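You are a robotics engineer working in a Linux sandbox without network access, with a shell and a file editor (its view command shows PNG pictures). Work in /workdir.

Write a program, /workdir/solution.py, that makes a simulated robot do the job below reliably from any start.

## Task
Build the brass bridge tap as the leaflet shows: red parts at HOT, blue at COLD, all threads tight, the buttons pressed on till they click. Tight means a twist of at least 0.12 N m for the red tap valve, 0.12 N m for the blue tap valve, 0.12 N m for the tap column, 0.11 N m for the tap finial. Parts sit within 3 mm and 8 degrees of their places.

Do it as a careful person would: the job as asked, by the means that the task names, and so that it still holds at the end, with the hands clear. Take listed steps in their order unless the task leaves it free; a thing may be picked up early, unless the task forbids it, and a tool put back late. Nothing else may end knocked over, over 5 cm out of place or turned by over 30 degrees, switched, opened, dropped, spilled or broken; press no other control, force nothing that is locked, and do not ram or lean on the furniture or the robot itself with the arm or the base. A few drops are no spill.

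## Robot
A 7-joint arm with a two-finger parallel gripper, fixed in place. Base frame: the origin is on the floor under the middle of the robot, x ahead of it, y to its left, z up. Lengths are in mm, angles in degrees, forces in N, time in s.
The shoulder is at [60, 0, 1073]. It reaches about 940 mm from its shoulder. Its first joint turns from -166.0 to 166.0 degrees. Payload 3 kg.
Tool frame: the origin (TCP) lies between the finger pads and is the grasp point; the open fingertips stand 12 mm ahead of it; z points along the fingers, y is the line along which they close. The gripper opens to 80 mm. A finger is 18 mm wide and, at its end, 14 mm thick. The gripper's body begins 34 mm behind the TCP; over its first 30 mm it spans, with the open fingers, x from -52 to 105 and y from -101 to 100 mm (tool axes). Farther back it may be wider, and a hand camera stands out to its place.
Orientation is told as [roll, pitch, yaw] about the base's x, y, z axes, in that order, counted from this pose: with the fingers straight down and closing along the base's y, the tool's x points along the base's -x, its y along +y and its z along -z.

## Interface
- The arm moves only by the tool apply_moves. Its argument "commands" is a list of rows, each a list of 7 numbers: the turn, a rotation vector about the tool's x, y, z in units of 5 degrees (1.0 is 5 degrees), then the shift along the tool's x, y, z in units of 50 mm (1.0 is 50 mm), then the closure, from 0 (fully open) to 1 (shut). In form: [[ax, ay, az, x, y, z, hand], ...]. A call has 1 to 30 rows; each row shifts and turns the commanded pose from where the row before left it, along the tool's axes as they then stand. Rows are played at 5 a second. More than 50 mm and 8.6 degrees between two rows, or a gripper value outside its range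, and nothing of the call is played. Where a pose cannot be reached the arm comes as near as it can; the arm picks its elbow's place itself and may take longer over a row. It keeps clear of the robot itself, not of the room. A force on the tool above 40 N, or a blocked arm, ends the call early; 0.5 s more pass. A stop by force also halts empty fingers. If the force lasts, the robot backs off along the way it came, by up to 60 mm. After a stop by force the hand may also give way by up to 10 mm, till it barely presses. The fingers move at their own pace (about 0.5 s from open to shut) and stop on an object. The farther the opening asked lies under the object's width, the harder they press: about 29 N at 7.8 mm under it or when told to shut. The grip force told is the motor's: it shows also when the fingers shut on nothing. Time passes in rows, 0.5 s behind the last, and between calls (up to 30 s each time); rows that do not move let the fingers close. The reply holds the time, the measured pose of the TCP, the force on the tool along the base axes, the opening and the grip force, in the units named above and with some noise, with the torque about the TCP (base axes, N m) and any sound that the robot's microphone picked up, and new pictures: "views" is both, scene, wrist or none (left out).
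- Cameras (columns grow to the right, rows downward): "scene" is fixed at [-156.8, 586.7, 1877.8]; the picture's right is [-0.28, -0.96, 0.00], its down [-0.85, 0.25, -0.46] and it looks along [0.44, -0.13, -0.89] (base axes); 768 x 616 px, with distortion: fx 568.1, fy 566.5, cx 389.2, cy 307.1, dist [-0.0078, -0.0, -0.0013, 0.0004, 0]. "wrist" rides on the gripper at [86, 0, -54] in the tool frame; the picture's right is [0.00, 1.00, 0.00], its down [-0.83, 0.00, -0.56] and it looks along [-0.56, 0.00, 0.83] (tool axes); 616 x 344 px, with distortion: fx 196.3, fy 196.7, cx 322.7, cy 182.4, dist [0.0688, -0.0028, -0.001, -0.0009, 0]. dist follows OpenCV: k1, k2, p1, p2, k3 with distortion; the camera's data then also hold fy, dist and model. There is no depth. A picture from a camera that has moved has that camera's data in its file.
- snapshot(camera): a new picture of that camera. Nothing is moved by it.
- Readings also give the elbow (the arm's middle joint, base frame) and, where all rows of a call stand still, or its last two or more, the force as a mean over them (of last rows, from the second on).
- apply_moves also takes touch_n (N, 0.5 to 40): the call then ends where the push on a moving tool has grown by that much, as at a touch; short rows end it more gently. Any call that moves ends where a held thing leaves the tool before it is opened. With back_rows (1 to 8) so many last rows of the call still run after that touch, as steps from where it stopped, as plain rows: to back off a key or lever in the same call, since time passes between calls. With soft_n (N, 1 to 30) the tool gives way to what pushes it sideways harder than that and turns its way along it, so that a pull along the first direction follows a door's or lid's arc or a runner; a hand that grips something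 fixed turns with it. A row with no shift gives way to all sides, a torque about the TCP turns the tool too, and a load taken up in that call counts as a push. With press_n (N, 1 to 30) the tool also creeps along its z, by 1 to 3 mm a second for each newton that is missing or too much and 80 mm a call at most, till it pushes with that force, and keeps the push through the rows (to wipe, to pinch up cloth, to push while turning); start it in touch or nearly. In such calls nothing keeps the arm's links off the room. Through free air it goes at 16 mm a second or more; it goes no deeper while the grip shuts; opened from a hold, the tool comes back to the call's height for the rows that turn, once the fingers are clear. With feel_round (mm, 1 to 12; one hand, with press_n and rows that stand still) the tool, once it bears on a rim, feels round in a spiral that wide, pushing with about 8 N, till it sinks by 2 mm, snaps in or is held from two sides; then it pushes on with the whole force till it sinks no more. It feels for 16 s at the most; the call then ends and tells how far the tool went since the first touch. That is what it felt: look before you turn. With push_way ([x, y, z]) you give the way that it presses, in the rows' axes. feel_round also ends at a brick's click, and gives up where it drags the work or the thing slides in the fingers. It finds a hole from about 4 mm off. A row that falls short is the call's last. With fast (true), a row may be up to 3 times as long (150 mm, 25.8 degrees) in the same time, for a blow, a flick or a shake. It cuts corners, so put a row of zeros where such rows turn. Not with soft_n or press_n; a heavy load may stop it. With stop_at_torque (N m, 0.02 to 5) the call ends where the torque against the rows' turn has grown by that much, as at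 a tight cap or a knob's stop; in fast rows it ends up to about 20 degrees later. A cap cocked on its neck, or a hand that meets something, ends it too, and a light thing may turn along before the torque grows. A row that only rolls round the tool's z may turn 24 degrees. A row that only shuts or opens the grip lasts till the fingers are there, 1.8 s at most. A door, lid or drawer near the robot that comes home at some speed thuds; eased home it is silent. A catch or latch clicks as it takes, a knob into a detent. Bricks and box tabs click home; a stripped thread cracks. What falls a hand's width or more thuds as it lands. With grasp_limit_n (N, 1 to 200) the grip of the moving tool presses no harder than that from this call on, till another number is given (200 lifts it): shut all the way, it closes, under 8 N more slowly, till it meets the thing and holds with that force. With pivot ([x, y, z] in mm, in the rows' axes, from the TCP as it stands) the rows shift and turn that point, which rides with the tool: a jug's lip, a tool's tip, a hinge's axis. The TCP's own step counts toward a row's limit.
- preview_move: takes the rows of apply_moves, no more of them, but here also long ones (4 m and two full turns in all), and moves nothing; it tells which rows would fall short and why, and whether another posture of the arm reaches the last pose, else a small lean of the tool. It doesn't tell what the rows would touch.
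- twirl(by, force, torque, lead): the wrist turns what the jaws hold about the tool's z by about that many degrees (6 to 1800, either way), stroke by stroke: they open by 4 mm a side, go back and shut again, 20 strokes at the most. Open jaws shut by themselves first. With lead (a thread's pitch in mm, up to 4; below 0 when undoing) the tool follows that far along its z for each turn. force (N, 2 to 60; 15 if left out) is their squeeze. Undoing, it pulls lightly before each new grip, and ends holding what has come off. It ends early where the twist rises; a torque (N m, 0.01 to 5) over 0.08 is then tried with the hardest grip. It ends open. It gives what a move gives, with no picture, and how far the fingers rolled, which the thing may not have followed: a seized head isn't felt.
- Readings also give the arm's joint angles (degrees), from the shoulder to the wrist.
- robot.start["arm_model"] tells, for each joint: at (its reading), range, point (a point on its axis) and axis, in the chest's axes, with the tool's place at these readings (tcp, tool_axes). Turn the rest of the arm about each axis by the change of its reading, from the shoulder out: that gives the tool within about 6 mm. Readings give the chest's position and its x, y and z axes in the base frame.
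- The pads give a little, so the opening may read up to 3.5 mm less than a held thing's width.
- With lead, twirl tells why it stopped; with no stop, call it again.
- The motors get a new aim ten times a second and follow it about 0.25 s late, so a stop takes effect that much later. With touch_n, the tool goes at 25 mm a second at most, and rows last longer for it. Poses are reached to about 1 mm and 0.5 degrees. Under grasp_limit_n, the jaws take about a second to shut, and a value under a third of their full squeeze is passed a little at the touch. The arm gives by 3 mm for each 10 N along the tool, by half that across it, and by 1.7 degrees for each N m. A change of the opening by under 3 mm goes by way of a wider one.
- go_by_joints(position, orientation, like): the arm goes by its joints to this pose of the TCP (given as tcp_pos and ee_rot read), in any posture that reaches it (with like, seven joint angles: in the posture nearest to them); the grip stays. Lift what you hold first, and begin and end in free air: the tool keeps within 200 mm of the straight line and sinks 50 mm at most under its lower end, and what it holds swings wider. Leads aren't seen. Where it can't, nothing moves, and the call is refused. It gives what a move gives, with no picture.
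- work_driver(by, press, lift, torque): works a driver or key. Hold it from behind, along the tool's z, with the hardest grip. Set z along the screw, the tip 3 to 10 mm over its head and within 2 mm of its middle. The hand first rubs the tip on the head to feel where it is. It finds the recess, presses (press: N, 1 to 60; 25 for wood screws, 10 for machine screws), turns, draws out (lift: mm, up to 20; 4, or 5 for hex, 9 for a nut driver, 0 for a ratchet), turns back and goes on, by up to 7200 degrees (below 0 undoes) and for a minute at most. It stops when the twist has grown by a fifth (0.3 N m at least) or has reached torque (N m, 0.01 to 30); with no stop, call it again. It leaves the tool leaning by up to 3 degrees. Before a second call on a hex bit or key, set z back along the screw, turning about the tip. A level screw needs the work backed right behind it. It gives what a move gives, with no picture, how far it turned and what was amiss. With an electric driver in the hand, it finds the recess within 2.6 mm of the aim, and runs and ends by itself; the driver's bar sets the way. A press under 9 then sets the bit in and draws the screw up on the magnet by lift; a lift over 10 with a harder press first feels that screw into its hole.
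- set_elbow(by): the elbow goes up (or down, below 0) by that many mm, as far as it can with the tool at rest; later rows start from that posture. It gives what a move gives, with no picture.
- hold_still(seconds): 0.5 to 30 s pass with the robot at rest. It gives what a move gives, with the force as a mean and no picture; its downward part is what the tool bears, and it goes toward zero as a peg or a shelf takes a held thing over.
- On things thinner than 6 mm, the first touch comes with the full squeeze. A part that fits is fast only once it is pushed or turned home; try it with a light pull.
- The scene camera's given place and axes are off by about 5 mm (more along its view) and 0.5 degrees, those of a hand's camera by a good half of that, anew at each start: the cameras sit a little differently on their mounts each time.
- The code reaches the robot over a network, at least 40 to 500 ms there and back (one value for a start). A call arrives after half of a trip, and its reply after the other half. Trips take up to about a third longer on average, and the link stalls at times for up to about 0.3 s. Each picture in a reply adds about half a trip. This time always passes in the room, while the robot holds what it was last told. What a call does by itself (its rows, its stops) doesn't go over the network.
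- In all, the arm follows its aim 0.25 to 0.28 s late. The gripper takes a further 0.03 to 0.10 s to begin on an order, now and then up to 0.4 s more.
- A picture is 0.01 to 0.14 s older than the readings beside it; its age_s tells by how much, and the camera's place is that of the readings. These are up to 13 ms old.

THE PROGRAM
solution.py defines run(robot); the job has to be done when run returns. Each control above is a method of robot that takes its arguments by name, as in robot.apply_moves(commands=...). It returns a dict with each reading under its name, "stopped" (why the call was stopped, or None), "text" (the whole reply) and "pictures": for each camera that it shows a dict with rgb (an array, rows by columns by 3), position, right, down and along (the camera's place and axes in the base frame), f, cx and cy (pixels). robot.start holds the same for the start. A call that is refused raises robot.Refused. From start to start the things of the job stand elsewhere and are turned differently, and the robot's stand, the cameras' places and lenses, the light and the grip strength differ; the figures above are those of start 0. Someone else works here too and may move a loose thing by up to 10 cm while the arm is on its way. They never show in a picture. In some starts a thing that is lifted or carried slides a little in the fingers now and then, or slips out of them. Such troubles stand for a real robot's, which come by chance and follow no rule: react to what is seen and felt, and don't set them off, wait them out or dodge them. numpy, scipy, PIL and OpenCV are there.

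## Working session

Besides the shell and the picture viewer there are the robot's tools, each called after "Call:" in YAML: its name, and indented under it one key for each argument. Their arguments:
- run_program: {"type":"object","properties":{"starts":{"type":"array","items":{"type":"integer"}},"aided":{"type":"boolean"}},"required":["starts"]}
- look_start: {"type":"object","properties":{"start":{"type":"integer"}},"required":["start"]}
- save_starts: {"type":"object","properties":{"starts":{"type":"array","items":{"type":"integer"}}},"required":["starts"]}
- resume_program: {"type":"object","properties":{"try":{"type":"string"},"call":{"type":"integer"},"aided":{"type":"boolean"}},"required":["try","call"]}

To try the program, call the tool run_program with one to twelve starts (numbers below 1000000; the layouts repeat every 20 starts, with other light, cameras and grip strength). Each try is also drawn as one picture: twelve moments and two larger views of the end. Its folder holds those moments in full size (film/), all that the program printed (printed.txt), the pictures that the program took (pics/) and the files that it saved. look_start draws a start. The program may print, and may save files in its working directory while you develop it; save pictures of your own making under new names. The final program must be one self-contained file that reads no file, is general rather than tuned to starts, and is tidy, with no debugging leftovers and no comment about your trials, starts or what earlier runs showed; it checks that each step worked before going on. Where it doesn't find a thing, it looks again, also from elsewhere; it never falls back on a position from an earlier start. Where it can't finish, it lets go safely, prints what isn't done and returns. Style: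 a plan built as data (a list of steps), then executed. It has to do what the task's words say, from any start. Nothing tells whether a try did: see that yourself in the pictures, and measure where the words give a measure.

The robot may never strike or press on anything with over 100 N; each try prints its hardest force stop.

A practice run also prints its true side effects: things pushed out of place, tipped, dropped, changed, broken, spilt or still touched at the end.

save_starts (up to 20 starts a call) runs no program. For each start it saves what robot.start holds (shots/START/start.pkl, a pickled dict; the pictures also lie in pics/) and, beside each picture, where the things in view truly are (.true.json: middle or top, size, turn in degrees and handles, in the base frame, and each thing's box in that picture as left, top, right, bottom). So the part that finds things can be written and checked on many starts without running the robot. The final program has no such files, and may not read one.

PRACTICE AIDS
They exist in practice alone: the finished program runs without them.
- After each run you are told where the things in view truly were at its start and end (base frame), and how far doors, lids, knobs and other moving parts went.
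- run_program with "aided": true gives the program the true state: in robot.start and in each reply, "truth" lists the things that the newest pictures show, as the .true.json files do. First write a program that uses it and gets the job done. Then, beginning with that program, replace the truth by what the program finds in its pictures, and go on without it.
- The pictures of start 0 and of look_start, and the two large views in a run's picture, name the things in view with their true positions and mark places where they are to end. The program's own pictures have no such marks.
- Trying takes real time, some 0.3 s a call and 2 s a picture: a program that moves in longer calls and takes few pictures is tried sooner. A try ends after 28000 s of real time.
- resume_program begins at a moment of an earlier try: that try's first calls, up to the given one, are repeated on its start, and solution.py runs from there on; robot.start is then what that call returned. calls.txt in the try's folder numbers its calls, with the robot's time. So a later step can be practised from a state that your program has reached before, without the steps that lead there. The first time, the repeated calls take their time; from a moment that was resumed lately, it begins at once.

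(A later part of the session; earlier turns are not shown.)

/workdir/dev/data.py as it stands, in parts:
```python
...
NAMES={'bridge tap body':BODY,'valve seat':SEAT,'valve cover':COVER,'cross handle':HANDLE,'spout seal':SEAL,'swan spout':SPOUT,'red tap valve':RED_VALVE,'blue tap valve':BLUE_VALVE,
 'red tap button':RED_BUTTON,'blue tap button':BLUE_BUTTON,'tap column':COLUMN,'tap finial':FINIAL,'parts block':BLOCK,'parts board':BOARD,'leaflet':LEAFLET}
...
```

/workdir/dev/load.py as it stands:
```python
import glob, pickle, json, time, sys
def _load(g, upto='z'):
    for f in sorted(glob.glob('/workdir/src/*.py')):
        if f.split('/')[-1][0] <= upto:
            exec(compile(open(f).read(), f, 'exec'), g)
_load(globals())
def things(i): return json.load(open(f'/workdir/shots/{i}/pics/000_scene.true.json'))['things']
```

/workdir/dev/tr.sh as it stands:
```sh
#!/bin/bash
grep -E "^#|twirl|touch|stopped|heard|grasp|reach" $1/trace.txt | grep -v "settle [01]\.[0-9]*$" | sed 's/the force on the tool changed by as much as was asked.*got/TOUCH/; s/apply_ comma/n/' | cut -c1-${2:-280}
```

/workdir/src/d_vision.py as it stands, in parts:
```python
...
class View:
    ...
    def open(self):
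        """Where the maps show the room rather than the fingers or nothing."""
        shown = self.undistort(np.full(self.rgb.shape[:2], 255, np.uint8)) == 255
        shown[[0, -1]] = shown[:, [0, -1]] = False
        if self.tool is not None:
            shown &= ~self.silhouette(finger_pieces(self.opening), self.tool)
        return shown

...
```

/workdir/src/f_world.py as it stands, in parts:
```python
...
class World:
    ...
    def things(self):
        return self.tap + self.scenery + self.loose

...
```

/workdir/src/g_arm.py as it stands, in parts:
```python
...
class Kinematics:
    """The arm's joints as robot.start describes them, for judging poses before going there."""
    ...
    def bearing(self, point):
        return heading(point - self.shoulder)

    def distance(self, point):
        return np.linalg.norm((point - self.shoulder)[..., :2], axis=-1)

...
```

View /workdir/start0/pics/000_scene.png

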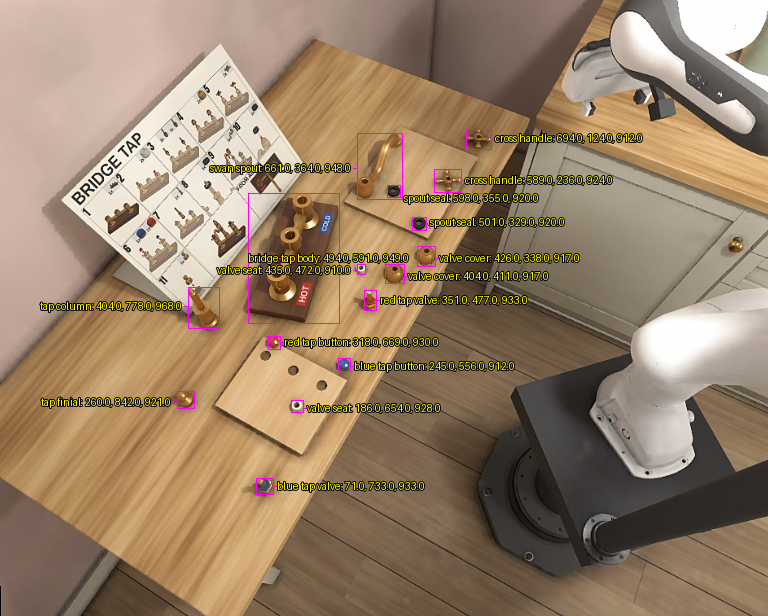

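```bash
cd /workdir; cat tmp/f8.py; echo ------; grep -l cal2 tmp/*.py; echo -----; cat tmp/f6.py | head -60; echo -----; cat dev/mech.py; echo ----; cat tmp/g2.py
```

```text
import sys; sys.path.insert(0,'/workdir/dev')
from data import *
cal=pickle.load(open('tmp/cal2.pkl','rb'))
KN={k.name:k for k in (BODY,LEAFLET,BOARD,BLOCK)}
out={}
for n in map(int,sys.argv[1:]):
    cam=Camera(Pose(*cal[n]['mount'])); vs=survey_views(n,cam); cam.wood=wood_colour(vs)
    F=[Thing(KN[t[0]],Pose(*t[1:])) for t in cal[n]['things']]
    W=World(F[0]); W.scenery=F[1:]
    t0=time.time()
    W.find_parts(vs,F[0].pose.p,650); W.find_peg(vs)
    T=[t for t in things(n%20) if NAMES.get(t['name']) in PARTS]
    print(n,len(T),len(W.loose),[k.name for k in W.missing()],round(time.time()-t0,1),'peg',W.scenery[-1].pose.p.round())
    s=''
    for t in W.loose:
        c=[u for u in T if NAMES[u['name']] is t.kind]
        if not c: s+=f' {t.kind.name}:?'; continue
        u=min(c,key=lambda u:np.linalg.norm(t.centre-u['centre'])); e=t.centre-u['centre']
        dt=t.pose.tilt-(min(u['tilt'],180-u['tilt']) if t.kind.flips else u['tilt'])
        if np.linalg.norm(e)>(2.5 if t.kind is not SPOUT else 6) or abs(dt)>3 or u['tilt']>12: s+=f" {t.kind.name}:{e.round()},{t.pose.tilt:.0f}/{u['tilt']}"
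    print('   ',s)
    pickle.dump([(t.kind.name,t.pose.p,t.pose.R) for t in W.things],open(f'tmp/world{n}.pkl','wb'))
------
tmp/f2.py
tmp/f3.py
tmp/f4.py
tmp/f5.py
tmp/f6.py
tmp/f7.py
tmp/f8.py
tmp/f9.py
tmp/g2.py
-----
import sys; sys.path.insert(0,'/workdir/dev')
from data import *
cal=pickle.load(open('tmp/cal2.pkl','rb'))
KN={k.name:k for k in (BODY,LEAFLET,BOARD,BLOCK)}
def truth_of(n):
    return [t for t in things(n%20) if NAMES.get(t['name']) in PARTS]
for n in map(int,sys.argv[1:]):
    cam=Camera(Pose(*cal[n]['mount'])); vs=survey_views(n,cam); cam.wood=wood_colour(vs)
    F=[Thing(KN[t[0]],Pose(*t[1:])) for t in cal[n]['things']]; floor=903.7
    t0=time.time()
    for v in vs: v.explain(F[0]); v.explain(F[1],6)
    seeds=spot_colours(vs,Grid(F[0].pose.p,700,3.0),floor)
    T=truth_of(n); good=[];bad=[]
    for c,p in seeds:
        if c not in (1,2): continue
        k=[SEAT,SEAL][c-1]
        d=min(np.linalg.norm((p-t['centre'])[:2]) for t in T if NAMES[t['name']] is k)
        w=Witnesses(vs,p)
        if not w.views: continue
        r=[w.climb(k.shape,g,floor) for s,g in guesses(k,w,floor,2) if s>0]
        if not r: continue
        s,g=max(r,key=lambda a:a[0]); t=Thing(k,g)
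        m=fit_edges([t],w.views,FREE,(2,2,1.5))
        ring=t.centre+np.c_[circle(24)*(k.shape.radius+9),np.zeros(24)]
        wood=np.mean([(v.evidence[WOOD].ravel()[v.cells(ring)]>0).mean() for v in w.views])
        (good if d<15 else bad).append((round(float(m),2),k.name,round(s),len(w.views),round(float(wood),2)))
    print(n,'good',good); print('   bad',sorted(bad,reverse=True)[:5])
-----
import sys; sys.path.insert(0,'/workdir/dev')
from geo import *
from logrobot import *
SH={}
def shape(n):
    if n not in SH:
        SH[n]={'bridge tap body':body_shape,'valve seat':seat_shape,'valve cover':cover_shape,'cross handle':handle_shape,'spout seal':seal_shape,'swan spout':spout_shape,
        'red tap valve':lambda:valve_shape(RED),'blue tap valve':lambda:valve_shape(BLUE),'red tap button':lambda:button_shape(RED),'blue tap button':lambda:button_shape(BLUE),
        'tap column':column_shape,'tap finial':finial_shape}[n]()
    return SH[n]
def view_pose(target,dist,yaw,lean=0):
    R=tool_axes(yaw,lean); cam=vec(86,0,-54); along=unit(vec(-0.45,0,0.89))
    return Pose(target-R@(cam+along*dist),R)
class M:
    def __init__(s,robot,layout,state=None):
        s.r=Logged(robot); s.a=Arm(s.r); s.th=things(layout); s.k=s.a.kinematics; s.say=s.r.say; s.safe=1075
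        if state:
            d=pickle.load(open(state,'rb')); s.a.mount.p,s.a.mount.R=d['mount']; s.body=Pose(*d['body'])
    def travel(s,goal,rest=2):
        a=s.a; z=max(s.safe,goal.p[2],a.aim.p[2]); w=[]
        if np.linalg.norm((goal.p-a.aim.p)[:2])>5:
            if a.aim.p[2]<z-1: w.append(Pose((*a.aim.p[:2],z),a.aim.R))
            if goal.p[2]<z-1: w.append(Pose((*goal.p[:2],z),goal.R))
        return a.go(*w,goal,rest=rest)
    def look(s,tag=''):
        s.r.tag=tag; return s.a.look()
    def calibrate(s):
        t=s.th[0]; B=vec(*t['centre'][:2],994); az=s.k.bearing(B); vs=[]
        for yaw,lean,d in ((0,0,190),(-70,0,200),(0,-25,180),(60,-20,200),(130,0,200)):
            s.a.go(view_pose(B,d,az+yaw,lean),rest=2); vs.append(s.look('body'))
        it=[[shape(t['name']),Pose((*t['centre'][:2],903.7),rot_z(t['yaw'])),vs]]
        fit(it,s.a.mount,[6,6,4,3,3,2,2,2,1.5,1.5],cal=True); s.body=it[0][1]
        s.say('body',s.body.p.round(2),round(s.body.yaw,2),'mount',s.a.mount.p.round(2))
        pickle.dump(dict(mount=(s.a.mount.p,s.a.mount.R),body=(s.body.p,s.body.R)),open('state.pkl','wb'))
    def locate(s,i,free=(0,1),pose=None):
        t=s.th[i]; sh=shape(t['name']); foot,top=t['foot_top_z']; c=vec(*t['centre']); az=s.k.bearing(c)
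        yaw=t['yaw']+(30 if 'tap valve' in t['name'] else 0)
        pose=pose or Pose((*c[:2],foot-0.3),rot_z(yaw)); vs=[]
        for dy in (-40,45):
            s.travel(Pose((*c[:2],top+25),tool_axes(az+dy))) if not vs else s.a.go(Pose((*c[:2],top+25),tool_axes(az+dy)),rest=2)
            vs.append(s.look(f'loc{i}'))
        it=[[sh,pose,vs]]; fit(it,s.a.mount,[4,3,2,2,1.5,1.5],free=free)
        s.say('located',t['name'],it[0][1].p.round(2),round(it[0][1].yaw,1),'truth',t['centre'],t['yaw']); return it[0][1]
    def pick(s,name,pose,h,yaw,width,opening,limit=200,squeeze=0):
        a=s.a; g=Pose(pose.at(h),tool_axes(yaw)); top=pose.at(shape(name).high[2])[2]
        above=Pose((*g.p[:2],max(top+18,g.p[2]+10)),g.R)
        a.closure=1-opening/80; a.go(above,rest=2); s.say('settle',a.settle(above))
        a.go(g,pace=12,rest=2); s.say('settle',a.settle(g), (a.pose.p-g.p).round(2))
        a.grip(squeeze,grasp_limit_n=limit); a.play([],rest=2)
        held=a.pose.inverse()@pose; held.p[1]=0
        a.go(a.aim.moved((0,0,40)),pace=15,rest=2)
        return s.inhand(name,held)
    def inhand(s,name,held,free=(0,1,2)):
        v=s.look('held'); it=[[shape(name),s.a.pose@held,[v]]]
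        s.say('held guess',held.p.round(2),'w',s.a.opening)
        return held
    def tool_for(s,held,p,yaw):
        R=tool_axes(yaw); return Pose(p-R@held.p,R)
    def truth(s,name): s.say([(t['centre'],t['yaw'],t['tilt'],t['foot_top_z']) for t in s.r.seen if name in t['name']])
    def put(s,held,x,entry,final,yaw,touch=5):
        a=s.a; p=s.body.to_world(vec(x,0,entry+4)); g=s.tool_for(held,p,yaw)
        s.travel(g); s.say('settle',round(a.settle(g,0.6),2),(a.pose.p-g.p).round(2)); s.look('over')
        ok=a.go(a.aim.moved((0,0,final-entry-4)),pace=2,rest=2,touch_n=touch)
        s.say('foot at',s.body.to_local((a.pose@held).p).round(2),'wanted',x,final,ok); s.look('down')
    def leave(s,name,width,up=45):
        a=s.a; a.grip(width); a.go(a.aim.moved((0,0,up)),rest=2); s.look('after'); s.truth(name)
----
import sys; sys.path.insert(0,'/workdir/dev')
from data import *
KN={k.name:k for k in PARTS+[BODY,LEAFLET,BOARD,BLOCK,PEG]}
cal=pickle.load(open('tmp/cal2.pkl','rb')); ims=[]
def world_of(n):
    T=[Thing(KN[a],Pose(b,c)) for a,b,c in pickle.load(open(f'tmp/world{n}.pkl','rb'))]
    W=World(T[0]); W.scenery=[t for t in T[1:] if t.kind not in PARTS]; W.loose=[t for t in T if t.kind in PARTS]; return W
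for n in map(int,sys.argv[1:]):
    s=pickle.load(open(f'runs/011_start{n}/start.pkl','rb')); k=Kinematics(s)
    cam=Camera(Pose(*cal[n]['mount'])); vs=survey_views(n,cam); cam.wood=wood_colour(vs)
    W=world_of(n)
    for t in W.loose:
        if t.kind in(RED_BUTTON,BLUE_BUTTON,SEAL,SEAT) and 0<t.pose.tilt<43 and not(n in(27,28) and t.kind is SEAL): t.pose=Pose((*t.centre[:2],W.support(t.centre)))
    W.explain(vs,W.things); W.find_bare_spots(vs); P=Planner(k,W)
    near=Pose(W.body.pose.at(250),k.facing(W.body.pose.p,45))
    print(n,len(W.bare_spots))
    for t in list(W.loose):
        t0=time.time(); R=P.relief([t]); g=P.fitting_grasp(t,near,R); t1=time.time()
        t2=time.time()
        if g and g.cost<4.5: continue
        line=f'   {t.kind.name} r={k.distance(t.centre):.0f} tilt={t.pose.tilt:.0f} '
        if g: print(line,'tight',g.cost); continue
        g=P.shifting_grasp(t,near,R); t3=time.time()
        if not g: print(line,'NO GRASP'); continue
        held=Thing(t.kind,g.tool.inverse()); W.loose.remove(t); put=P.putting_pose(held,g.width,t.pose@g.tool); W.loose.append(t)
        print(line,f'cost {g.cost:.0f} lean {angle_between((t.pose@g.tool).axis,-UP):.0f} w {g.width} at {g.tool.p.round()}', 'NO PUT' if not put else f'put lean {angle_between(put.axis,-UP):.0f} tilt {(put@held.pose).tilt:.0f} r {k.distance(put.p):.0f} moved {np.linalg.norm(put.p-t.centre):.0f}',np.diff([t0,t1,t2,t3,time.time()]).round(1))
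    R=P.relief(); im=cv2.cvtColor(np.clip((R.heights-W.floor)*2+40*(R.heights>W.floor+1),0,255).astype('u1'),cv2.COLOR_GRAY2BGR)
    for r,c in zip(*R.grid.index(W.bare_spots)): cv2.circle(im,(int(c),int(r)),2,(0,255,0),-1)
    r,c=R.grid.index(k.shoulder); cv2.circle(im,(int(c),int(r)),int(440/1.5),(0,0,255),1); cv2.circle(im,(int(c),int(r)),int(660/1.5),(0,0,255),1)
    ims.append(cv2.resize(im[::-1],None,fx=.5,fy=.5,interpolation=cv2.INTER_AREA))
cv2.imwrite(f'tmp/{"ab"[int(sys.argv[1])>20]}.png',grid(ims,3))
```

```bash
cd /workdir; for f in $(grep -l "cal2.pkl','wb" tmp/*.py); do echo $f; cat $f; done; cat tmp/sol_mid.py; python - <<'E'
import json
d=json.load(open('/workdir/shots/0/pics/000_scene.true.json'))
for t in d['things'][:6]: print(t)
print({k:v for k,v in d.items() if k!='things'})
E
```

```text
tmp/f2.py
import sys; sys.path.insert(0,'/workdir/dev')
from data import *
cal=pickle.load(open('tmp/cal.pkl','rb')); out={}
ims=[]
for n in cal:
    s=pickle.load(open(f'runs/011_start{n}/start.pkl','rb')); k=Kinematics(s)
    t0=time.time()
    v=View(s['pictures']['scene'],Camera())
    sc,p=spot_body([v],Grid(k.shoulder,900,5.0),900.)
    cam=Camera(); vs=survey_views(n,cam); cam.wood=wood_colour(vs)
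    sc,p=spot_body(vs[:9],Grid(p.p,260,4.0),900.)
    p=face_labels(p,vs[:9])
    tb=Pose(*cal[n]['body']); err=lambda p:((p.p-tb.p).round(1),round(wrap(p.yaw-tb.yaw),1))
    e0=err(p)
    w=Witnesses(vs,p.at(60),most=7)
    s1,p=w.climb(BODY.shape,p,-1e3,spread=1.6,rounds=9,freedoms=UPRIGHT); e1=err(p)
    b=Thing(BODY,p)
    m=fit_edges([b],vs,UPRIGHT,(5,4,3))
    m=fit_edges([b],vs,UPRIGHT,(4,3,3,2,2,1.5,1.5),camera=cam)
    print(n,round(sc,2),e0,e1,err(b.pose),round(m,2),(cam.mount.p-cal[n]['mount'][0]).round(1),round(b.pose.p[2],1),round(time.time()-t0,1))
    floor=b.pose.p[2]
    for v in vs: v.explain(b)
    t0=time.time()
    sc,lp=spot_leaflet(vs[:9],Grid(b.pose.p,520,4.0),floor,k.shoulder); L=Thing(LEAFLET,lp)
    m=fit_edges([L],vs,SLIDE_AND_SPIN,(6,4,3,2),others=[b])
    print('   leaflet',round(sc,2),lp.p.round(),round(lp.yaw),L.pose.p.round(),round(L.pose.yaw),round(m,2),round(time.time()-t0,1))
    for v in vs: v.explain(L,6)
    F=[L]
    for kind,size in ((BOARD,BOARD_SIZE),(BLOCK,BLOCK_SIZE)):
        t0=time.time()
        sc,bp=spot_board(vs[:9],Grid(b.pose.p,650,3.0),floor,size); T=Thing(kind,bp)
        m=fit_edges([T],vs,SLIDE_AND_SPIN,(4,3,2),others=[b,L])
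        print('  ',kind.name,round(sc,2),bp.p.round(),round(bp.yaw),T.pose.p.round(),round(T.pose.yaw),round(m,2),round(time.time()-t0,1)); F.append(T)
    g=Grid(b.pose.p,650,3.0)
    im,_=g.mosaic(vs[:9],floor+12,lambda v:list(np.moveaxis(v.undistort(v.rgb),2,0)))
    im=np.ascontiguousarray(np.moveaxis(im,0,2)[:,:,::-1].astype('u1'))
    for t in F+[b]:
        X=t.pose.to_world(t.shape.hull); r,c=g.index(X)
        cv2.polylines(im,[cv2.convexHull(np.stack([c,r],1))],True,(0,255,0),1)
    ims.append(im[::-1])
    out[n]=dict(mount=(cam.mount.p,cam.mount.R),things=[(t.kind.name,t.pose.p,t.pose.R) for t in [b]+F])
cv2.imwrite('tmp/a.png',grid(ims,4)); pickle.dump(out,open('tmp/cal2.pkl','wb'))
tmp/f3.py
import sys; sys.path.insert(0,'/workdir/dev')
from data import *
cal=pickle.load(open('tmp/cal.pkl','rb')); out={}
ims=[]
for n in cal:
    s=pickle.load(open(f'runs/011_start{n}/start.pkl','rb')); k=Kinematics(s)
    t0=time.time()
    tb=Pose(*cal[n]['body']); err=lambda p:(*(p.p-tb.p).round(1),round(wrap(p.yaw-tb.yaw),1))
    cam=Camera(); vs=survey_views(n,cam); cam.wood=wood_colour(vs)
    sc,p=spot_body(vs[:9],Grid(tb.p+(11,-7,0),260,4.0),900.)
    p=face_labels(p,vs[:9]); p.p[2]=903.7
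    b=Thing(BODY,p)
    m=fit_edges([b],vs[:9],SLIDE_AND_SPIN,(5,4,3,3))
    m=fit_edges([b],vs[:9],SLIDE_AND_SPIN,(4,3,3),camera=cam)
    m=fit_edges([b],vs,SLIDE_AND_SPIN,(6,5,4,3,3,2,2,1.5,1.5),camera=cam)
    print(n,np.array(err(b.pose)),round(m,2),cam.mount.p.round(1),Rotation.from_matrix(cam.mount.R).as_rotvec(degrees=True).round(2),round(time.time()-t0,1))
    floor=b.pose.p[2]
    for i in (9,10,2): ims.append(crop(vs[i],[b],b.pose.at(50),300,380)[60:320])
    for v in vs: v.explain(b)
    t0=time.time()
    sc,lp=spot_leaflet(vs[:9],Grid(b.pose.p,520,4.0),floor,k.shoulder); L=Thing(LEAFLET,lp)
    m=fit_edges([L],vs,SLIDE_AND_SPIN,(6,4,3,2),others=[b])
    print('   leaflet',round(sc,2),L.pose.p.round(),round(L.pose.yaw),round(m,2),end='')
    for v in vs: v.explain(L,6)
    F=[L]
    for kind,size in ((BOARD,BOARD_SIZE),(BLOCK,BLOCK_SIZE)):
        t0=time.time()
        sc,bp=spot_board(vs[:9],Grid(b.pose.p,650,3.0),floor,size); T=Thing(kind,bp)
        m=fit_edges([T],vs,SLIDE_AND_SPIN,(4,3,2),others=[b,L])
        print('  ',kind.name,round(sc,2),T.pose.p.round(),round(T.pose.yaw),round(m,2),end=''); F.append(T)
    print()
    out[n]=dict(mount=(cam.mount.p,cam.mount.R),things=[(t.kind.name,t.pose.p,t.pose.R) for t in [b]+F])
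cv2.imwrite('tmp/a.png',grid(ims[9:21],4)); pickle.dump(out,open('tmp/cal2.pkl','wb'))
import sys; sys.path.insert(0,'/workdir/dev')
from mech import *
def run(robot):
    m=M(robot,18,'/workdir/tmp/state18.pkl'); a=m.a; m.safe=1170
    az0=m.k.bearing(m.body.p)
    name='tap column'; p=m.locate(14); az=m.k.bearing(p.p)
    held=m.pick(name,p,99,az,12,40)
    m.put(held,0,90,80,az0+45,4)
    a.call('twirl',by=1500,force=15,torque=0.2,lead=2); m.look('tw'); m.leave(name,40,60)
    name='spout seal'; p=m.locate(7); az=m.k.bearing(p.p)
    held=m.pick(name,p,14.5,az,27,44)
    m.put(held,0,210,168,az0); m.leave(name,44,60)
    name='swan spout'; t=m.th[8]
    sh=shape(name); R=rot_z(t['yaw']+90)@turn(vec(0,1,0),4); pose=Pose(vec(*t['centre'])-R@sh.centre,R)
    it=pickle.load(open('/workdir/tmp/spout18.pkl','rb')); pose=Pose(*it)
    vs=[]; c=pose.at(20); az=m.k.bearing(c)
    for dy in (-40,45,110):
        m.travel(Pose((*c[:2],1005),tool_axes(az+dy))) if not vs else a.go(Pose((*c[:2],1005),tool_axes(az+dy)),rest=2)
        vs.append(m.look('spout'))
    it=[[sh,pose,vs]]; fit(it,a.mount,[4,3,2,2,1.5,1.5],free=range(6)); pose=it[0][1]; m.say(pose.p,pose.tilt,pose.yaw)
    rel=Pose((0,0,25),tool_axes(0)); g=pose@rel
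    a.closure=1-52/80; a.go(g.moved(pose.axis*35),rest=2); a.go(g,pace=10,rest=2); a.settle(g); a.grip(0); 
    held=a.pose.inverse()@pose; held.p[1]=0; m.look('gripped')
    a.go(a.aim.moved(pose.axis*45),pace=6,rest=4); m.look('held'); m.truth(name)
    a.go(Pose((*a.aim.p[:2],1170),a.aim.R),rest=4); m.look('held'); m.truth(name)
    m.put(held,0,210,155,m.body.yaw-90); m.truth(name); m.leave(name,52,60)
    name='spout seal'; p=m.locate(9); az=m.k.bearing(p.p)
    held=m.pick(name,p,14.5,az,27,44)
    m.put(held,0,210,189,az0); m.leave(name,44,60)
    name='tap finial'; p=m.locate(15); az=m.k.bearing(p.p)
    held=m.pick(name,p,15,az,25,44)
    m.put(held,0,210,198,az0+45,4)
    a.call('twirl',by=1500,force=15,torque=0.2,lead=2); m.look('tw'); m.leave(name,44,60)
{'name': 'bridge tap body', 'centre': [494.0, 591.0, 949.0], 'size': [270.0, 110.0, 90.0], 'yaw': -28.0, 'tilt': 0, 'foot_top_z': [904.0, 994.0], 'box': [248, 193, 339, 323]}
{'name': 'valve seat', 'centre': [435.0, 472.0, 910.0], 'size': [18.0, 18.0, 12.0], 'yaw': -123.0, 'tilt': 0, 'foot_top_z': [904.0, 916.0], 'box': [357, 264, 365, 274]}
{'name': 'valve cover', 'centre': [404.0, 411.0, 917.0], 'size': [36.0, 36.0, 27.0], 'yaw': -165.0, 'tilt': 0, 'foot_top_z': [904.0, 931.0], 'box': [385, 264, 404, 283]}
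{'name': 'cross handle', 'centre': [589.0, 236.0, 924.0], 'size': [57.0, 57.0, 16.0], 'yaw': -13.0, 'tilt': 0, 'foot_top_z': [916.0, 932.0], 'box': [434, 169, 461, 192]}
{'name': 'valve seat', 'centre': [186.0, 654.0, 928.0], 'size': [18.0, 18.0, 12.0], 'yaw': 85.0, 'tilt': 0, 'foot_top_z': [922.0, 934.0], 'box': [291, 400, 303, 412]}
{'name': 'valve cover', 'centre': [426.0, 338.0, 917.0], 'size': [36.0, 36.0, 27.0], 'yaw': 180.0, 'tilt': 0, 'foot_top_z': [904.0, 931.0], 'box': [417, 246, 435, 266]}
{'time_s': 0.0}
```

```bash
cd /workdir; bash dev/tr.sh runs/010_start38 330 | head -70; python - <<'E'
import pickle
s=pickle.load(open('/workdir/shots/0/start.pkl','rb'))
print({k:(v if k not in('pictures','text') else '...') for k,v in s.items()})
E
```

```text
# located spout seal [455.45 -96.85 915.7 ] -148.0 truth [454.0, -97.0, 920.0] -148.0
# settle 0.22002475127253746 [ 0.15 -0.05  0.3 ]
11 n=2 grasp=200 t=132.8 p=[455.6,-96.9,930.5] r=[0.2,0.1,-13.8] F=[0.5,0.3,0.7] T=[-0.02,0.03,0.0] w=26.2 g=22.2 mean force: [-0.18, -0.25, 0.16]
# held guess [ 0.13  0.   14.8 ] w 26.2
19 n=15 touch=12 t=147.0 p=[678.7,108.1,1099.4] r=[0.1,0.4,10.2] F=[-0.6,-0.4,0.3] T=[0.03,-0.03,-0.02] w=26.2 g=21.8 mean force: [0.42, -0.2, 0.19]
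# (0, 0) [-0.  -0.4  0.4] {'touch_n': 12} -> [-1.000e-01 -1.000e-01  1.801e+02] [-0.6, -0.4, 0.3] 26.2 mean force: [0.42, -0.2, 0.19]
22 n=15 touch=10 soft_=2 t=153.5 p=[679.1,108.2,1098.9] r=[0.1,-0.1,9.7] F=[0.6,0.1,-0.6] T=[0.04,-0.03,0.0] w=26.2 g=21.7 mean force: [-0.17, -0.12, -0.01]
# (0, 0) [ 0.1 -0.3 -0.4] {'touch_n': 10, 'soft_n': 2} -> [ -0.   -0.7 179.6] [0.6, 0.1, -0.6] 26.2 mean force: [-0.17, -0.12, -0.01]
29 n=10 press=5 feel_=2 t=168.4 p=[678.7,108.0,1080.6] r=[-0.2,-0.3,10.0] F=[1.5,0.1,0.9] T=[-0.02,-0.05,0.03] w=26.2 g=22.0 mean force: [0.01, 0.06, 1.99] the tool went since the first touch: [-0.5, 0.0, 0.0] stopped in row 10: it sank and bears again, or is held from two sides; the commanded pose is now the measured one
# (0, 0) [ 0.2 -0.3  1.2] {'press_n': 5, 'feel_round': 2} -> [ -0.3  -0.3 161.3] [1.5, 0.1, 0.9] 26.2 stopped in row 10: it sank and bears again, or is held from two sides; the commanded pose is now the measured one
32 n=15 touch=12 t=175.7 p=[678.4,108.4,1100.0] r=[0.1,0.0,10.1] F=[3.8,-2.2,0.0] T=[-0.01,-0.02,-0.04] w=26.2 g=21.9 mean force: [3.65, -1.31, 0.92]
# (1, 0) [-0.3 -0.3 -0.4] {'touch_n': 12} -> [  0.2   0.  180.7] [3.8, -2.2, 0.0] 26.2 mean force: [3.65, -1.31, 0.92]
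35 n=15 touch=10 soft_=2 t=180.5 p=[679.1,108.9,1117.9] r=[0.0,-0.3,10.0] F=[-0.2,0.0,-0.2] T=[-0.03,0.04,-0.03] w=26.2 g=22.4 stopped in row 7: TOUCH
# (1, 0) [-0.4  0.2 -0.5] {'touch_n': 10, 'soft_n': 2} -> [  0.7  -0.8 198.6] [-0.2, 0.0, -0.2] 26.2 stopped in row 7: TOUCH
39 n=10 press=5 feel_=2 t=189.6 p=[679.2,108.7,1080.5] r=[0.0,-0.2,10.0] F=[-0.2,0.3,-0.1] T=[-0.01,0.0,0.01] w=26.2 g=22.2 mean force: [0.02, -0.21, 0.9] the tool went since the first touch: [0.1, -0.3, -37.1] stopped in row 10: it sank and bears again, or is held from two sides; the commanded pose is now the measured one
# (1, 0) [ 0.  -0.1 -0.1] {'press_n': 5, 'feel_round': 2} -> [  0.4  -0.9 161.2] [-0.2, 0.3, -0.1] 26.2 stopped in row 10: it sank and bears again, or is held from two sides; the commanded pose is now the measured one
44 n=15 touch=12 t=198.9 p=[678.6,108.5,1099.1] r=[-0.1,0.3,10.0] F=[2.1,-1.6,0.4] T=[0.01,0.0,-0.02] w=26.2 g=22.0 mean force: [1.09, -1.84, 0.27]
# (0, -1) [0.1 0.  0.7] {'touch_n': 12} -> [ 3.000e-01 -1.000e-01  1.798e+02] [2.1, -1.6, 0.4] 26.2 mean force: [1.09, -1.84, 0.27]
47 n=15 touch=10 soft_=2 t=204.0 p=[679.8,108.3,1117.7] r=[0.0,-0.2,10.0] F=[-0.8,0.1,0.4] T=[0.02,0.0,0.06] w=26.3 g=21.8 stopped in row 8: TOUCH
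# (0, -1) [ 0.4  0.1 -0.1] {'touch_n': 10, 'soft_n': 2} -> [  0.   -1.4 198.4] [-0.8, 0.1, 0.4] 26.3 stopped in row 8: TOUCH
53 n=10 press=5 feel_=2 t=221.2 p=[679.8,108.1,1080.4] r=[0.5,-0.1,9.5] F=[-3.4,-0.7,0.1] T=[0.02,0.0,-0.01] w=26.2 g=21.9 mean force: [0.07, -0.75, 2.63] the tool went since the first touch: [0.1, -0.4, 0.0] stopped in row 10: it sank and bears again, or is held from two sides; the commanded pose is now the measured one
# (0, -1) [-0.2  0.3 -0.1] {'press_n': 5, 'feel_round': 2} -> [-1.000e-01 -1.400e+00  1.611e+02] [-3.4, -0.7, 0.1] 26.2 stopped in row 10: it sank and bears again, or is held from two sides; the commanded pose is now the measured one
57 n=15 touch=12 t=229.7 p=[678.6,107.8,1099.7] r=[0.2,-0.2,10.1] F=[1.8,1.8,0.5] T=[0.02,-0.01,0.01] w=26.2 g=21.6 mean force: [2.45, 1.7, 1.29]
# (-1.5, 0) [ 0.   0.4 -0.5] {'touch_n': 12} -> [ -0.3  -0.2 180.4] [1.8, 1.8, 0.5] 26.2 mean force: [2.45, 1.7, 1.29]
62 n=15 touch=10 soft_=2 t=236.6 p=[679.3,107.2,1118.1] r=[0.4,-0.5,10.1] F=[0.2,0.7,1.3] T=[0.0,-0.01,0.03] w=26.2 g=22.3 stopped in row 8: TOUCH
# (-1.5, 0) [ 0.   0.3 -0.2] {'touch_n': 10, 'soft_n': 2} -> [ -0.9  -0.9 198.8] [0.2, 0.7, 1.3] 26.2 stopped in row 8: TOUCH
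65 n=10 press=5 feel_=2 t=245.4 p=[679.2,108.0,1080.5] r=[-0.2,-0.1,10.1] F=[-0.4,0.6,1.7] T=[-0.01,0.03,-0.01] w=26.2 g=22.1 mean force: [0.49, 0.33, 1.09] the tool went since the first touch: [0.6, 0.8, -37.8] stopped in row 10: it sank and bears again, or is held from two sides; the commanded pose is now the measured one
# (-1.5, 0) [-0.4  0.1 -0.5] {'press_n': 5, 'feel_round': 2} -> [ -0.3  -0.8 161.2] [-0.4, 0.6, 1.7] 26.2 stopped in row 10: it sank and bears again, or is held from two sides; the commanded pose is now the measured one
68 n=15 touch=12 t=251.3 p=[676.8,108.1,1117.6] r=[-0.2,-0.4,10.1] F=[0.2,-0.1,0.7] T=[0.07,-0.01,0.0] w=26.3 g=22.3 stopped in row 9: TOUCH
# (0, 2) [ 0.4 -0.1  0.1] {'touch_n': 12} -> [ -0.    1.5 198.3] [0.2, -0.1, 0.7] 26.3 stopped in row 9: TOUCH
73 n=15 touch=10 soft_=2 t=257.5 p=[677.2,108.2,1116.5] r=[-0.2,-0.8,10.1] F=[-0.2,0.1,1.3] T=[0.02,0.04,0.03] w=26.3 g=21.7 stopped in row 8: TOUCH
# (0, 2) [-0.1 -0.1  0.2] {'touch_n': 10, 'soft_n': 2} -> [1.000e-01 1.000e+00 1.972e+02] [-0.2, 0.1, 1.3] 26.3 stopped in row 8: TOUCH
79 n=10 press=5 feel_=2 t=266.9 p=[678.6,108.1,1109.2] r=[0.0,-0.1,10.1] F=[0.8,0.5,0.9] T=[-0.02,0.06,0.03] w=26.3 g=22.4 mean force: [1.51, 0.66, 2.99] the tool went since the first touch: [2.0, 0.0, -7.7] stopped in row 10: it sank and bears again, or is held from two sides; the commanded pose is now the measured one
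# (0, 2) [-0.2  0.2 -0.8] {'press_n': 5, 'feel_round': 2} -> [-1.000e-01 -2.000e-01  1.899e+02] [0.8, 0.5, 0.9] 26.3 stopped in row 10: it sank and bears again, or is held from two sides; the commanded pose is now the measured one
# settle 0.23 [ 0.06 -0.19 -0.2 ]
83 n=21 touch=12 t=274.5 p=[678.8,108.0,1089.6] r=[0.0,-0.2,10.1] F=[-0.7,-0.2,2.5] T=[-0.04,-0.01,0.01] w=26.3 g=21.7 mean force: [-0.38, 0.02, 3.14]
# foot at [ -0.22  -0.4  170.3 ] wanted 0 168 True
# [([678.0, 108.0, 1054.0], -128.0, 0, [1049.0, 1058.0]), ([442.0, -166.0, 920.0], 112.0, 0, [916.0, 925.0])]
# [605.77682151 -90.20040107 918.89535644] 4.531884590351537 -89.05940434189104
# [-0.22 -0.04 -1.85] [-0.05, 0.01, 0.02]
# [ 0.14 -0.01 -1.7 ] [-0.08, -0.02, 0.0]
# [ 0.25 -0.02 -1.83] [-0.05, 0.01, 0.02]
# [([606.0, -162.0, 993.0], 1.0, 4, [952.0, 1033.0])]
# []
# [([608.0, -161.0, 1166.0], 1.0, 4, [1126.0, 1207.0])]
# [ 0.1   0.08 -1.75] [-0.05, -0.02, -0.01]
# [([747.0, 114.0, 1153.0], 95.0, 1, [1116.0, 1189.0])]
112 n=25 touch=12 t=326.0 p=[747.4,112.8,1100.4] r=[0.0,0.4,4.6] F=[-1.4,2.0,-1.0] T=[0.03,-0.05,-0.11] w=15.4 g=22.0 mean force: [-1.92, 1.63, -1.72]
# (0, 0) [ 0.  -0.4  0. ] {'touch_n': 12} -> [ -0.9   0.5 159.4] [-1.4, 2.0, -1.0] 15.4 mean force: [-1.92, 1.63, -1.72]
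116 n=25 touch=10 soft_=2 t=336.3 p=[747.3,113.6,1099.8] r=[0.0,0.1,4.8] F=[-0.3,0.2,-2.7] T=[0.04,-0.07,-0.04] w=15.4 g=22.0 mean force: [-0.21, -0.18, -2.08]
# (0, 0) [0.1 0.  0. ] {'touch_n': 10, 'soft_n': 2} -> [ -0.4   0.4 158.4] [-0.3, 0.2, -2.7] 15.4 mean force: [-0.21, -0.18, -2.08]
120 n=10 press=5 feel_=2 t=350.7 p=[747.6,114.2,1094.3] r=[0.6,0.8,6.6] F=[-4.7,-0.4,-0.2] T=[0.04,-0.05,-0.01] w=15.4 g=22.1 mean force: [-0.18, -0.1, 0.1] the tool went since the first touch: [0.3, 0.7, -1.9] stopped in row 10: it sank and bears again, or is held from two sides; the commanded pose is now the measured one
# (0, 0) [ 0.1  0.1 -0.4] {'press_n': 5, 'feel_round': 2} -> [ -1.6   0.4 153.8] [-4.7, -0.4, -0.2] 15.4 stopped in row 10: it sank and bears again, or is held from two sides; the commanded pose is now the measured one
124 n=25 touch=12 t=361.4 p=[747.5,114.5,1101.0] r=[-0.3,0.0,4.4] F=[-0.9,-1.2,-1.9] T=[-0.01,-0.06,0.01] w=15.4 g=21.2 mean force: [0.22, -0.49, -0.68]
# (1, 0) [ 0.2  0.  -0.2] {'touch_n': 12} -> [  0.8   0.  159.5] [-0.9, -1.2, -1.9] 15.4 mean force: [0.22, -0.49, -0.68]
130 n=25 touch=10 soft_=2 t=373.7 p=[747.8,115.1,1100.4] r=[0.1,0.1,4.8] F=[-0.1,0.0,-2.1] T=[0.01,-0.08,-0.02] w=15.4 g=22.4 mean force: [-0.53, 0.03, -1.96]
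# (1, 0) [ 0.1  0.1 -0.4] {'touch_n': 10, 'soft_n': 2} -> [  1.2  -0.3 159. ] [-0.1, 0.0, -2.1] 15.4 mean force: [-0.53, 0.03, -1.96]
135 n=10 press=5 feel_=2 t=401.3 p=[747.6,114.7,1094.7] r=[-0.4,0.1,4.3] F=[8.0,0.7,3.3] T=[-0.04,-0.01,0.03] w=15.4 g=22.0 mean force: [0.26, -0.18, 1.5] the tool went since the first touch: [-0.1, -0.3, -0.6]
# (1, 0) [-0.3 -0.1  0.1] {'press_n': 5, 'feel_round': 2} -> [  1.1  -0.  153.3] [8.0, 0.7, 3.3] 15.4 the tool went since the first touch: [-0.1, -0.3, -0.6]
139 n=2 t=407.0 p=[749.1,113.8,1148.6] r=[0.0,-0.2,4.5] F=[1.2,0.2,-0.2] T=[0.01,0.02,-0.04] w=0.1 g=16.5 stopped in row 1: the held thing left the tool; the commanded pose is now the measured one
142 n=25 touch=12 t=414.6 p=[748.8,114.3,1105.6] r=[-0.1,-0.5,4.4] F=[-1.2,0.5,9.5] T=[-0.03,-0.07,-0.01] w=0.1 g=16.5 mean force: [-2.16, 0.07, 8.79]
# (0, -1) [ 0.   0.8 -0.1] {'touch_n': 12} -> [  0.6  -1.6 163.5] [-1.2, 0.5, 9.5] 0.1 mean force: [-2.16, 0.07, 8.79]
149 n=25 touch=10 soft_=2 t=427.8 p=[747.0,114.3,1103.8] r=[0.3,0.2,4.4] F=[0.2,-0.6,0.6] T=[-0.01,-0.01,0.01] w=0.1 g=15.8 mean force: [-0.78, -0.04, 3.01]
# (0, -1) [-0.6 -0.2  0.4] {'touch_n': 10, 'soft_n': 2} -> [  1.    0.7 162.6] [0.2, -0.6, 0.6] 0.1 mean force: [-0.78, -0.04, 3.01]
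152 n=10 press=5 feel_=2 t=441.1 p=[745.0,112.9,1100.7] r=[-0.2,0.2,4.4] F=[-1.4,0.7,0.1] T=[0.01,0.03,-0.02] w=0.1 g=16.4 mean force: [-0.92, -0.01, 2.68] the tool went since the first touch: [-4.4, -0.9, -5.5] stopped in row 10: it sank and bears again, or is held from two sides; the commanded pose is now the measured one
# (0, -1) [ 0.4 -0.1 -0.4] {'press_n': 5, 'feel_round': 2} -> [ -0.5   2.8 159.5] [-1.4, 0.7, 0.1] 0.1 stopped in row 10: it sank and bears again, or is held from two sides; the commanded pose is now the measured one
# [([762.0, 110.0, 1092.0], 90.0, 2, [1053.0, 1130.0])]
# settle 0.13 [0.11 0.02 0.13]
157 n=29 touch=10 t=450.9 p=[747.1,113.4,1103.9] r=[-0.1,-0.5,4.4] F=[-1.7,-0.4,0.8] T=[-0.02,-0.01,-0.02] w=0.1 g=16.9 stopped in row 26: TOUCH
# foot at [-1.3000e-01  1.9000e-01  1.6182e+02] wanted 0 152 False
{'stopped': None, 'text': '...', 'time': 0.0, 'tcp_pos': [426.5, 39.7, 1230.7], 'ee_rot': [0.0, 0.0, 0.0], 'force': [0.8, 0.5, 0.3], 'ft_torque': [0.02, 0.0, 0.0], 'gripper_width': 80.0, 'finger_force': 0.0, 'joint angles': [2.4, -34.0, 2.7, 127.8, 1.5, 86.2, 4.6], 'elbow': [-46.2, 0.3, 1381.2], 'chest position': [-0.1, 0.0, 1073.0], 'chest axes': [[1.0, 0.0002, 0.0], [-0.0002, 1.0, 0.0], [0.0, 0.0, 1.0]], 'pictures': '...', 'arm_model': {'at': [2.44, -34.02, 2.72, 127.8, 1.52, 86.19, 4.58], 'range': [[-164.0, 164.0], [-99.0, 99.0], [-164.0, 164.0], [6.0, 174.0], [-164.0, 164.0], [-33.0, 179.0], [-209.0, 119.0]], 'point': [[60.0, 0.0, 0.0], [60.0, 0.0, 0.0], [-116.6, -7.5, 261.9], [-48.5, -0.7, 308.0], [338.7, 32.6, 364.8], [338.7, 32.6, 364.8], [426.4, 39.6, 257.8]], 'axis': [[0.0, 0.0, 1.0], [-0.0425, 0.9991, 0.0], [-0.5589, -0.0238, 0.8289], [-0.0818, 0.9963, -0.0266], [0.9946, 0.0798, -0.0665], [-0.08, 0.9968, 0.0], [-0.0001, 0.0, -1.0]], 'slides':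 [False, False, False, False, False, False, False], 'tcp': [426.4, 39.6, 157.8], 'tool_axes': [[-1.0, -0.0003, 0.0001], [-0.0003, 1.0, 0.0], [-0.0001, 0.0, -1.0]]}}
```

```bash
cd /workdir; bash dev/tr.sh runs/009_start38 300 | head -50; cat runs/010_start38/printed.txt | head; ls runs/010_start38
```

```text
5 n=14 t=10.2 p=[724.3,116.1,1089.8] r=[-1.2,23.8,6.5] F=[0.0,-0.1,0.1] T=[0.0,0.05,-0.04] w=80.0 g=0.1 out of reach, approached as far as the arm can: row 12 (row 12: the arm is stretched; short by 3.0 mm and 3.0 degrees)
# body [678.31 108.17 904.5 ] 94.63 mount [ 0.48 -1.69 -1.87]
# located tap column [523.1  502.19 903.7 ] 125.0 truth [522.0, 502.0, 968.0] 125.0
# settle 0.6471370955567585 [0.4  0.51 0.1 ]
24 n=2 grasp=200 t=41.4 p=[523.4,502.5,1002.3] r=[-0.2,0.0,47.4] F=[-0.7,-0.6,0.3] T=[0.04,0.04,0.02] w=12.9 g=22.1 mean force: [-0.31, -0.22, 0.19]
# held guess [ 0.6  0.  98.6] w 12.9
# settle 1.15 [1.15 0.04 0.2 ]
34 n=10 touch=4 t=55.5 p=[678.2,108.3,1089.8] r=[0.1,0.3,54.8] F=[-2.6,0.1,-2.2] T=[0.03,-0.06,0.01] w=12.9 g=22.0 stopped in row 6: TOUCH
# foot at [-0.61  0.94 86.71] wanted 0 80 False
36 twirl by=1500 force=15 torqu=0.2 lead=2 t=115.6 p=[677.8,107.4,1085.1] r=[-0.1,0.4,-85.5] F=[0.0,0.7,0.0] T=[-0.01,-0.03,0.01] w=21.7 g=0.1 mean force: [-0.11, -0.03, -0.36] fingers rolled: 1040.0 strokes: 7
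# [([678.0, 108.0, 1051.0], 174.0, 0, [986.0, 1115.0])]
# located spout seal [455.39 -97.23 915.7 ] -148.0 truth [454.0, -97.0, 920.0] -148.0
# settle 0.37080082751645005 [-0.29 -0.17 -0.3 ]
48 n=2 grasp=200 t=133.5 p=[455.8,-96.9,929.8] r=[-0.1,0.1,-13.8] F=[0.0,0.5,-0.2] T=[0.03,0.02,0.02] w=26.1 g=23.0 mean force: [0.06, 0.02, 0.12]
# held guess [ 0.3  0.  14.1] w 26.1
# settle 0.43 [-0.4  -0.12 -0.2 ]
58 n=26 touch=5 t=147.8 p=[679.1,108.5,1116.6] r=[-0.2,-0.3,9.8] F=[-0.4,-0.3,-0.1] T=[0.03,0.0,0.01] w=26.1 g=22.2 stopped in row 11: TOUCH
# foot at [  0.2  -0.6 198. ] wanted 0 168 False
# [([678.0, 108.0, 1054.0], -125.0, 0, [1049.0, 1058.0]), ([442.0, -166.0, 920.0], 112.0, 0, [916.0, 925.0])]
# [605.8938509  -90.3270969  918.48611699] 4.4475796304389785 -89.0919957215998
# [([605.0, -163.0, 963.0], -1.0, 29, [890.0, 1036.0])]
# [([597.0, -138.0, 1108.0], -3.0, 64, [1014.0, 1203.0])]
# settle 0.2 [ 0.13 -0.15 -0.07]
86 n=30 touch=5 t=191.8 p=[680.0,108.1,1142.6] r=[0.0,0.3,5.1] F=[0.2,-0.3,-2.0] T=[0.04,0.0,-0.01] w=34.3 g=22.2 stopped in row 4: TOUCH
# foot at [-2.1000e-01 -5.9000e-01  2.1303e+02] wanted 0 155 False
# [([727.0, 101.0, 1083.0], 90.0, 61, [989.0, 1177.0])]
# [([748.0, 165.0, 929.0], 2.0, 10, [880.0, 979.0])]
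# located spout seal [ 443.52 -165.78  915.7 ] 112.0 truth [442.0, -166.0, 920.0] 112.0
# settle 0.13414435613804737 [-0.02 -0.12  0.1 ]
104 n=2 grasp=200 t=216.2 p=[444.1,-165.8,930.2] r=[0.0,-0.1,-23.4] F=[0.6,-0.7,-0.1] T=[0.02,0.0,-0.03] w=26.1 g=22.2 mean force: [-0.1, -0.2, 0.09]
# held guess [ 0.57  0.   14.5 ] w 26.1
# settle 0.48 [-0.07 -0.47  0.2 ]
113 n=16 touch=5 t=229.8 p=[679.0,108.8,1117.1] r=[-0.2,0.0,10.1] F=[-0.2,0.2,0.9] T=[0.01,0.0,-0.03] w=26.1 g=21.8 stopped in row 12: TOUCH
# foot at [ 4.700e-01 -1.800e-01  1.981e+02] wanted 0 189 False
# [([678.0, 108.0, 1054.0], -125.0, 0, [1049.0, 1058.0]), ([678.0, 108.0, 1063.0], 159.0, 0, [1058.0, 1067.0])]
# located tap finial [515.12 232.26 903.7 ] -78.0 truth [514.0, 232.0, 921.0] -78.0
# settle 0.25793393557721656 [-0.02 -0.26  0.  ]
129 n=2 grasp=200 t=251.9 p=[514.9,231.8,918.4] r=[0.0,-0.1,26.8] F=[-0.3,-0.3,-0.8] T=[0.0,0.01,0.02] w=24.7 g=22.7 mean force: [-0.07, 0.01, 0.06]
# held guess [-0.38  0.   14.7 ] w 24.7
# settle 0.49 [-0.49 -0.06  0.1 ]
136 n=11 touch=4 t=261.6 p=[678.0,108.5,1127.0] r=[-0.1,-0.1,54.7] F=[-0.3,0.3,0.3] T=[0.03,0.03,0.03] w=24.7 g=22.0 stopped in row 5: TOUCH
# foot at [  0.65  -0.   207.8 ] wanted 0 198 False
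138 twirl by=1500 force=15 torqu=0.2 lead=2 t=322.1 p=[677.8,108.0,1122.4] r=[0.4,-0.4,-95.5] F=[0.0,0.2,-0.5] T=[-0.04,-0.02,-0.03] w=39.0 g=0.2 mean force: [0.12, -0.08, -0.15] fingers rolled: 1050.0 strokes: 7
# [([678.0, 108.0, 1127.0], -20.0, 0, [1109.0, 1144.0])]
calls.txt
film
film.png
pics
pics.pkl
printed.txt
solution.py
trace.txt
```

```bash
cd /workdir; python - <<'E'
import sys; sys.path.insert(0,'/workdir/dev')
from data import *
for i in range(20):
    s=pickle.load(open(f'shots/{i}/start.pkl','rb')); k=Kinematics(s); T=things(i)
    b=vec(*[t for t in T if 'body' in t['name']][0]['centre']); b0=k.bearing(b)
    P=np.array([t['centre'] for t in T if NAMES.get(t['name']) in PARTS]); d=wrap(k.bearing(P)-b0); r=k.distance(P)
    print(i,round(b0),round(k.distance(b)),len(P),'bear',d.min().round(),d.max().round(),'r',r.min().round(),r.max().round(),'start',s['tcp_pos'],s['ee_rot'],k.shoulder.round())
E
```

```text
0 54 733 15 bear -43.0 35.0 r 498.0 865.0 start [426.5, 39.7, 1230.7] [0.0, 0.0, 0.0] [  60.    0. 1073.]
1 72 572 15 bear -47.0 29.0 r 371.0 846.0 start [34.6, 426.6, 1157.6] [0.0, 0.0, 0.0] [  60.    0. 1073.]
2 66 575 14 bear -56.0 30.0 r 419.0 842.0 start [176.8, 452.0, 1253.1] [0.0, 0.0, 0.0] [  60.   -0. 1073.]
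3 13 533 15 bear -57.0 31.0 r 368.0 750.0 start [339.8, -346.2, 1220.5] [0.0, 0.0, 0.0] [  60.    0. 1073.]
4 61 611 15 bear -38.0 32.0 r 448.0 824.0 start [495.1, 261.1, 1207.4] [0.0, 0.0, 0.0] [  60.    0. 1073.]
5 19 555 15 bear -39.0 49.0 r 342.0 779.0 start [482.2, 236.6, 1187.4] [0.0, 0.0, 0.0] [  60.    0. 1073.]
6 59 683 15 bear -45.0 29.0 r 412.0 852.0 start [518.0, 211.6, 1255.6] [0.0, 0.0, 0.0] [  60.   -0. 1073.]
7 14 574 15 bear -53.0 37.0 r 377.0 781.0 start [438.6, -79.4, 1204.4] [0.0, 0.0, 0.0] [  60.   -0. 1073.]
8 25 649 15 bear -41.0 28.0 r 534.0 879.0 start [139.3, 349.2, 1192.4] [0.0, 0.0, 0.0] [  60.    0. 1073.]
9 59 622 15 bear -43.0 35.0 r 444.0 800.0 start [100.4, 535.6, 1258.8] [0.0, 0.0, 0.0] [  60.    0. 1073.]
10 72 615 15 bear -37.0 27.0 r 400.0 872.0 start [450.6, 164.0, 1195.8] [0.0, 0.0, 0.0] [  60.    0. 1073.]
11 -31 688 15 bear -38.0 31.0 r 477.0 882.0 start [454.6, -270.6, 1205.1] [0.0, 0.0, 0.0] [  60.    0. 1073.]
12 66 588 15 bear -45.0 32.0 r 415.0 809.0 start [328.9, 338.9, 1175.0] [0.0, 0.0, 0.0] [  60.   -0. 1073.]
13 12 602 15 bear -48.0 31.0 r 462.0 795.0 start [353.7, 295.7, 1236.7] [0.0, 0.0, 0.0] [  60.   -0. 1073.]
14 53 645 15 bear -41.0 18.0 r 523.0 841.0 start [398.8, 96.7, 1159.0] [0.0, 0.0, 0.0] [  60.    0. 1073.]
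15 56 569 15 bear -46.0 32.0 r 465.0 843.0 start [62.2, 550.2, 1220.5] [0.0, 0.0, 0.1] [  60.    0. 1073.]
16 64 541 15 bear -55.0 38.0 r 342.0 782.0 start [406.3, 185.8, 1161.2] [0.0, 0.0, 0.0] [  60.   -0. 1073.]
17 65 631 15 bear -47.0 31.0 r 508.0 829.0 start [299.3, 420.5, 1158.5] [0.0, 0.0, 0.0] [  60.    0. 1073.]
18 10 627 15 bear -47.0 43.0 r 406.0 750.0 start [519.1, 75.7, 1177.9] [0.0, 0.0, -0.1] [  60.   -0. 1073.]
19 23 559 15 bear -38.0 35.0 r 374.0 894.0 start [202.2, 522.0, 1244.9] [0.0, 0.0, 0.0] [  60.   -0. 1073.]
```

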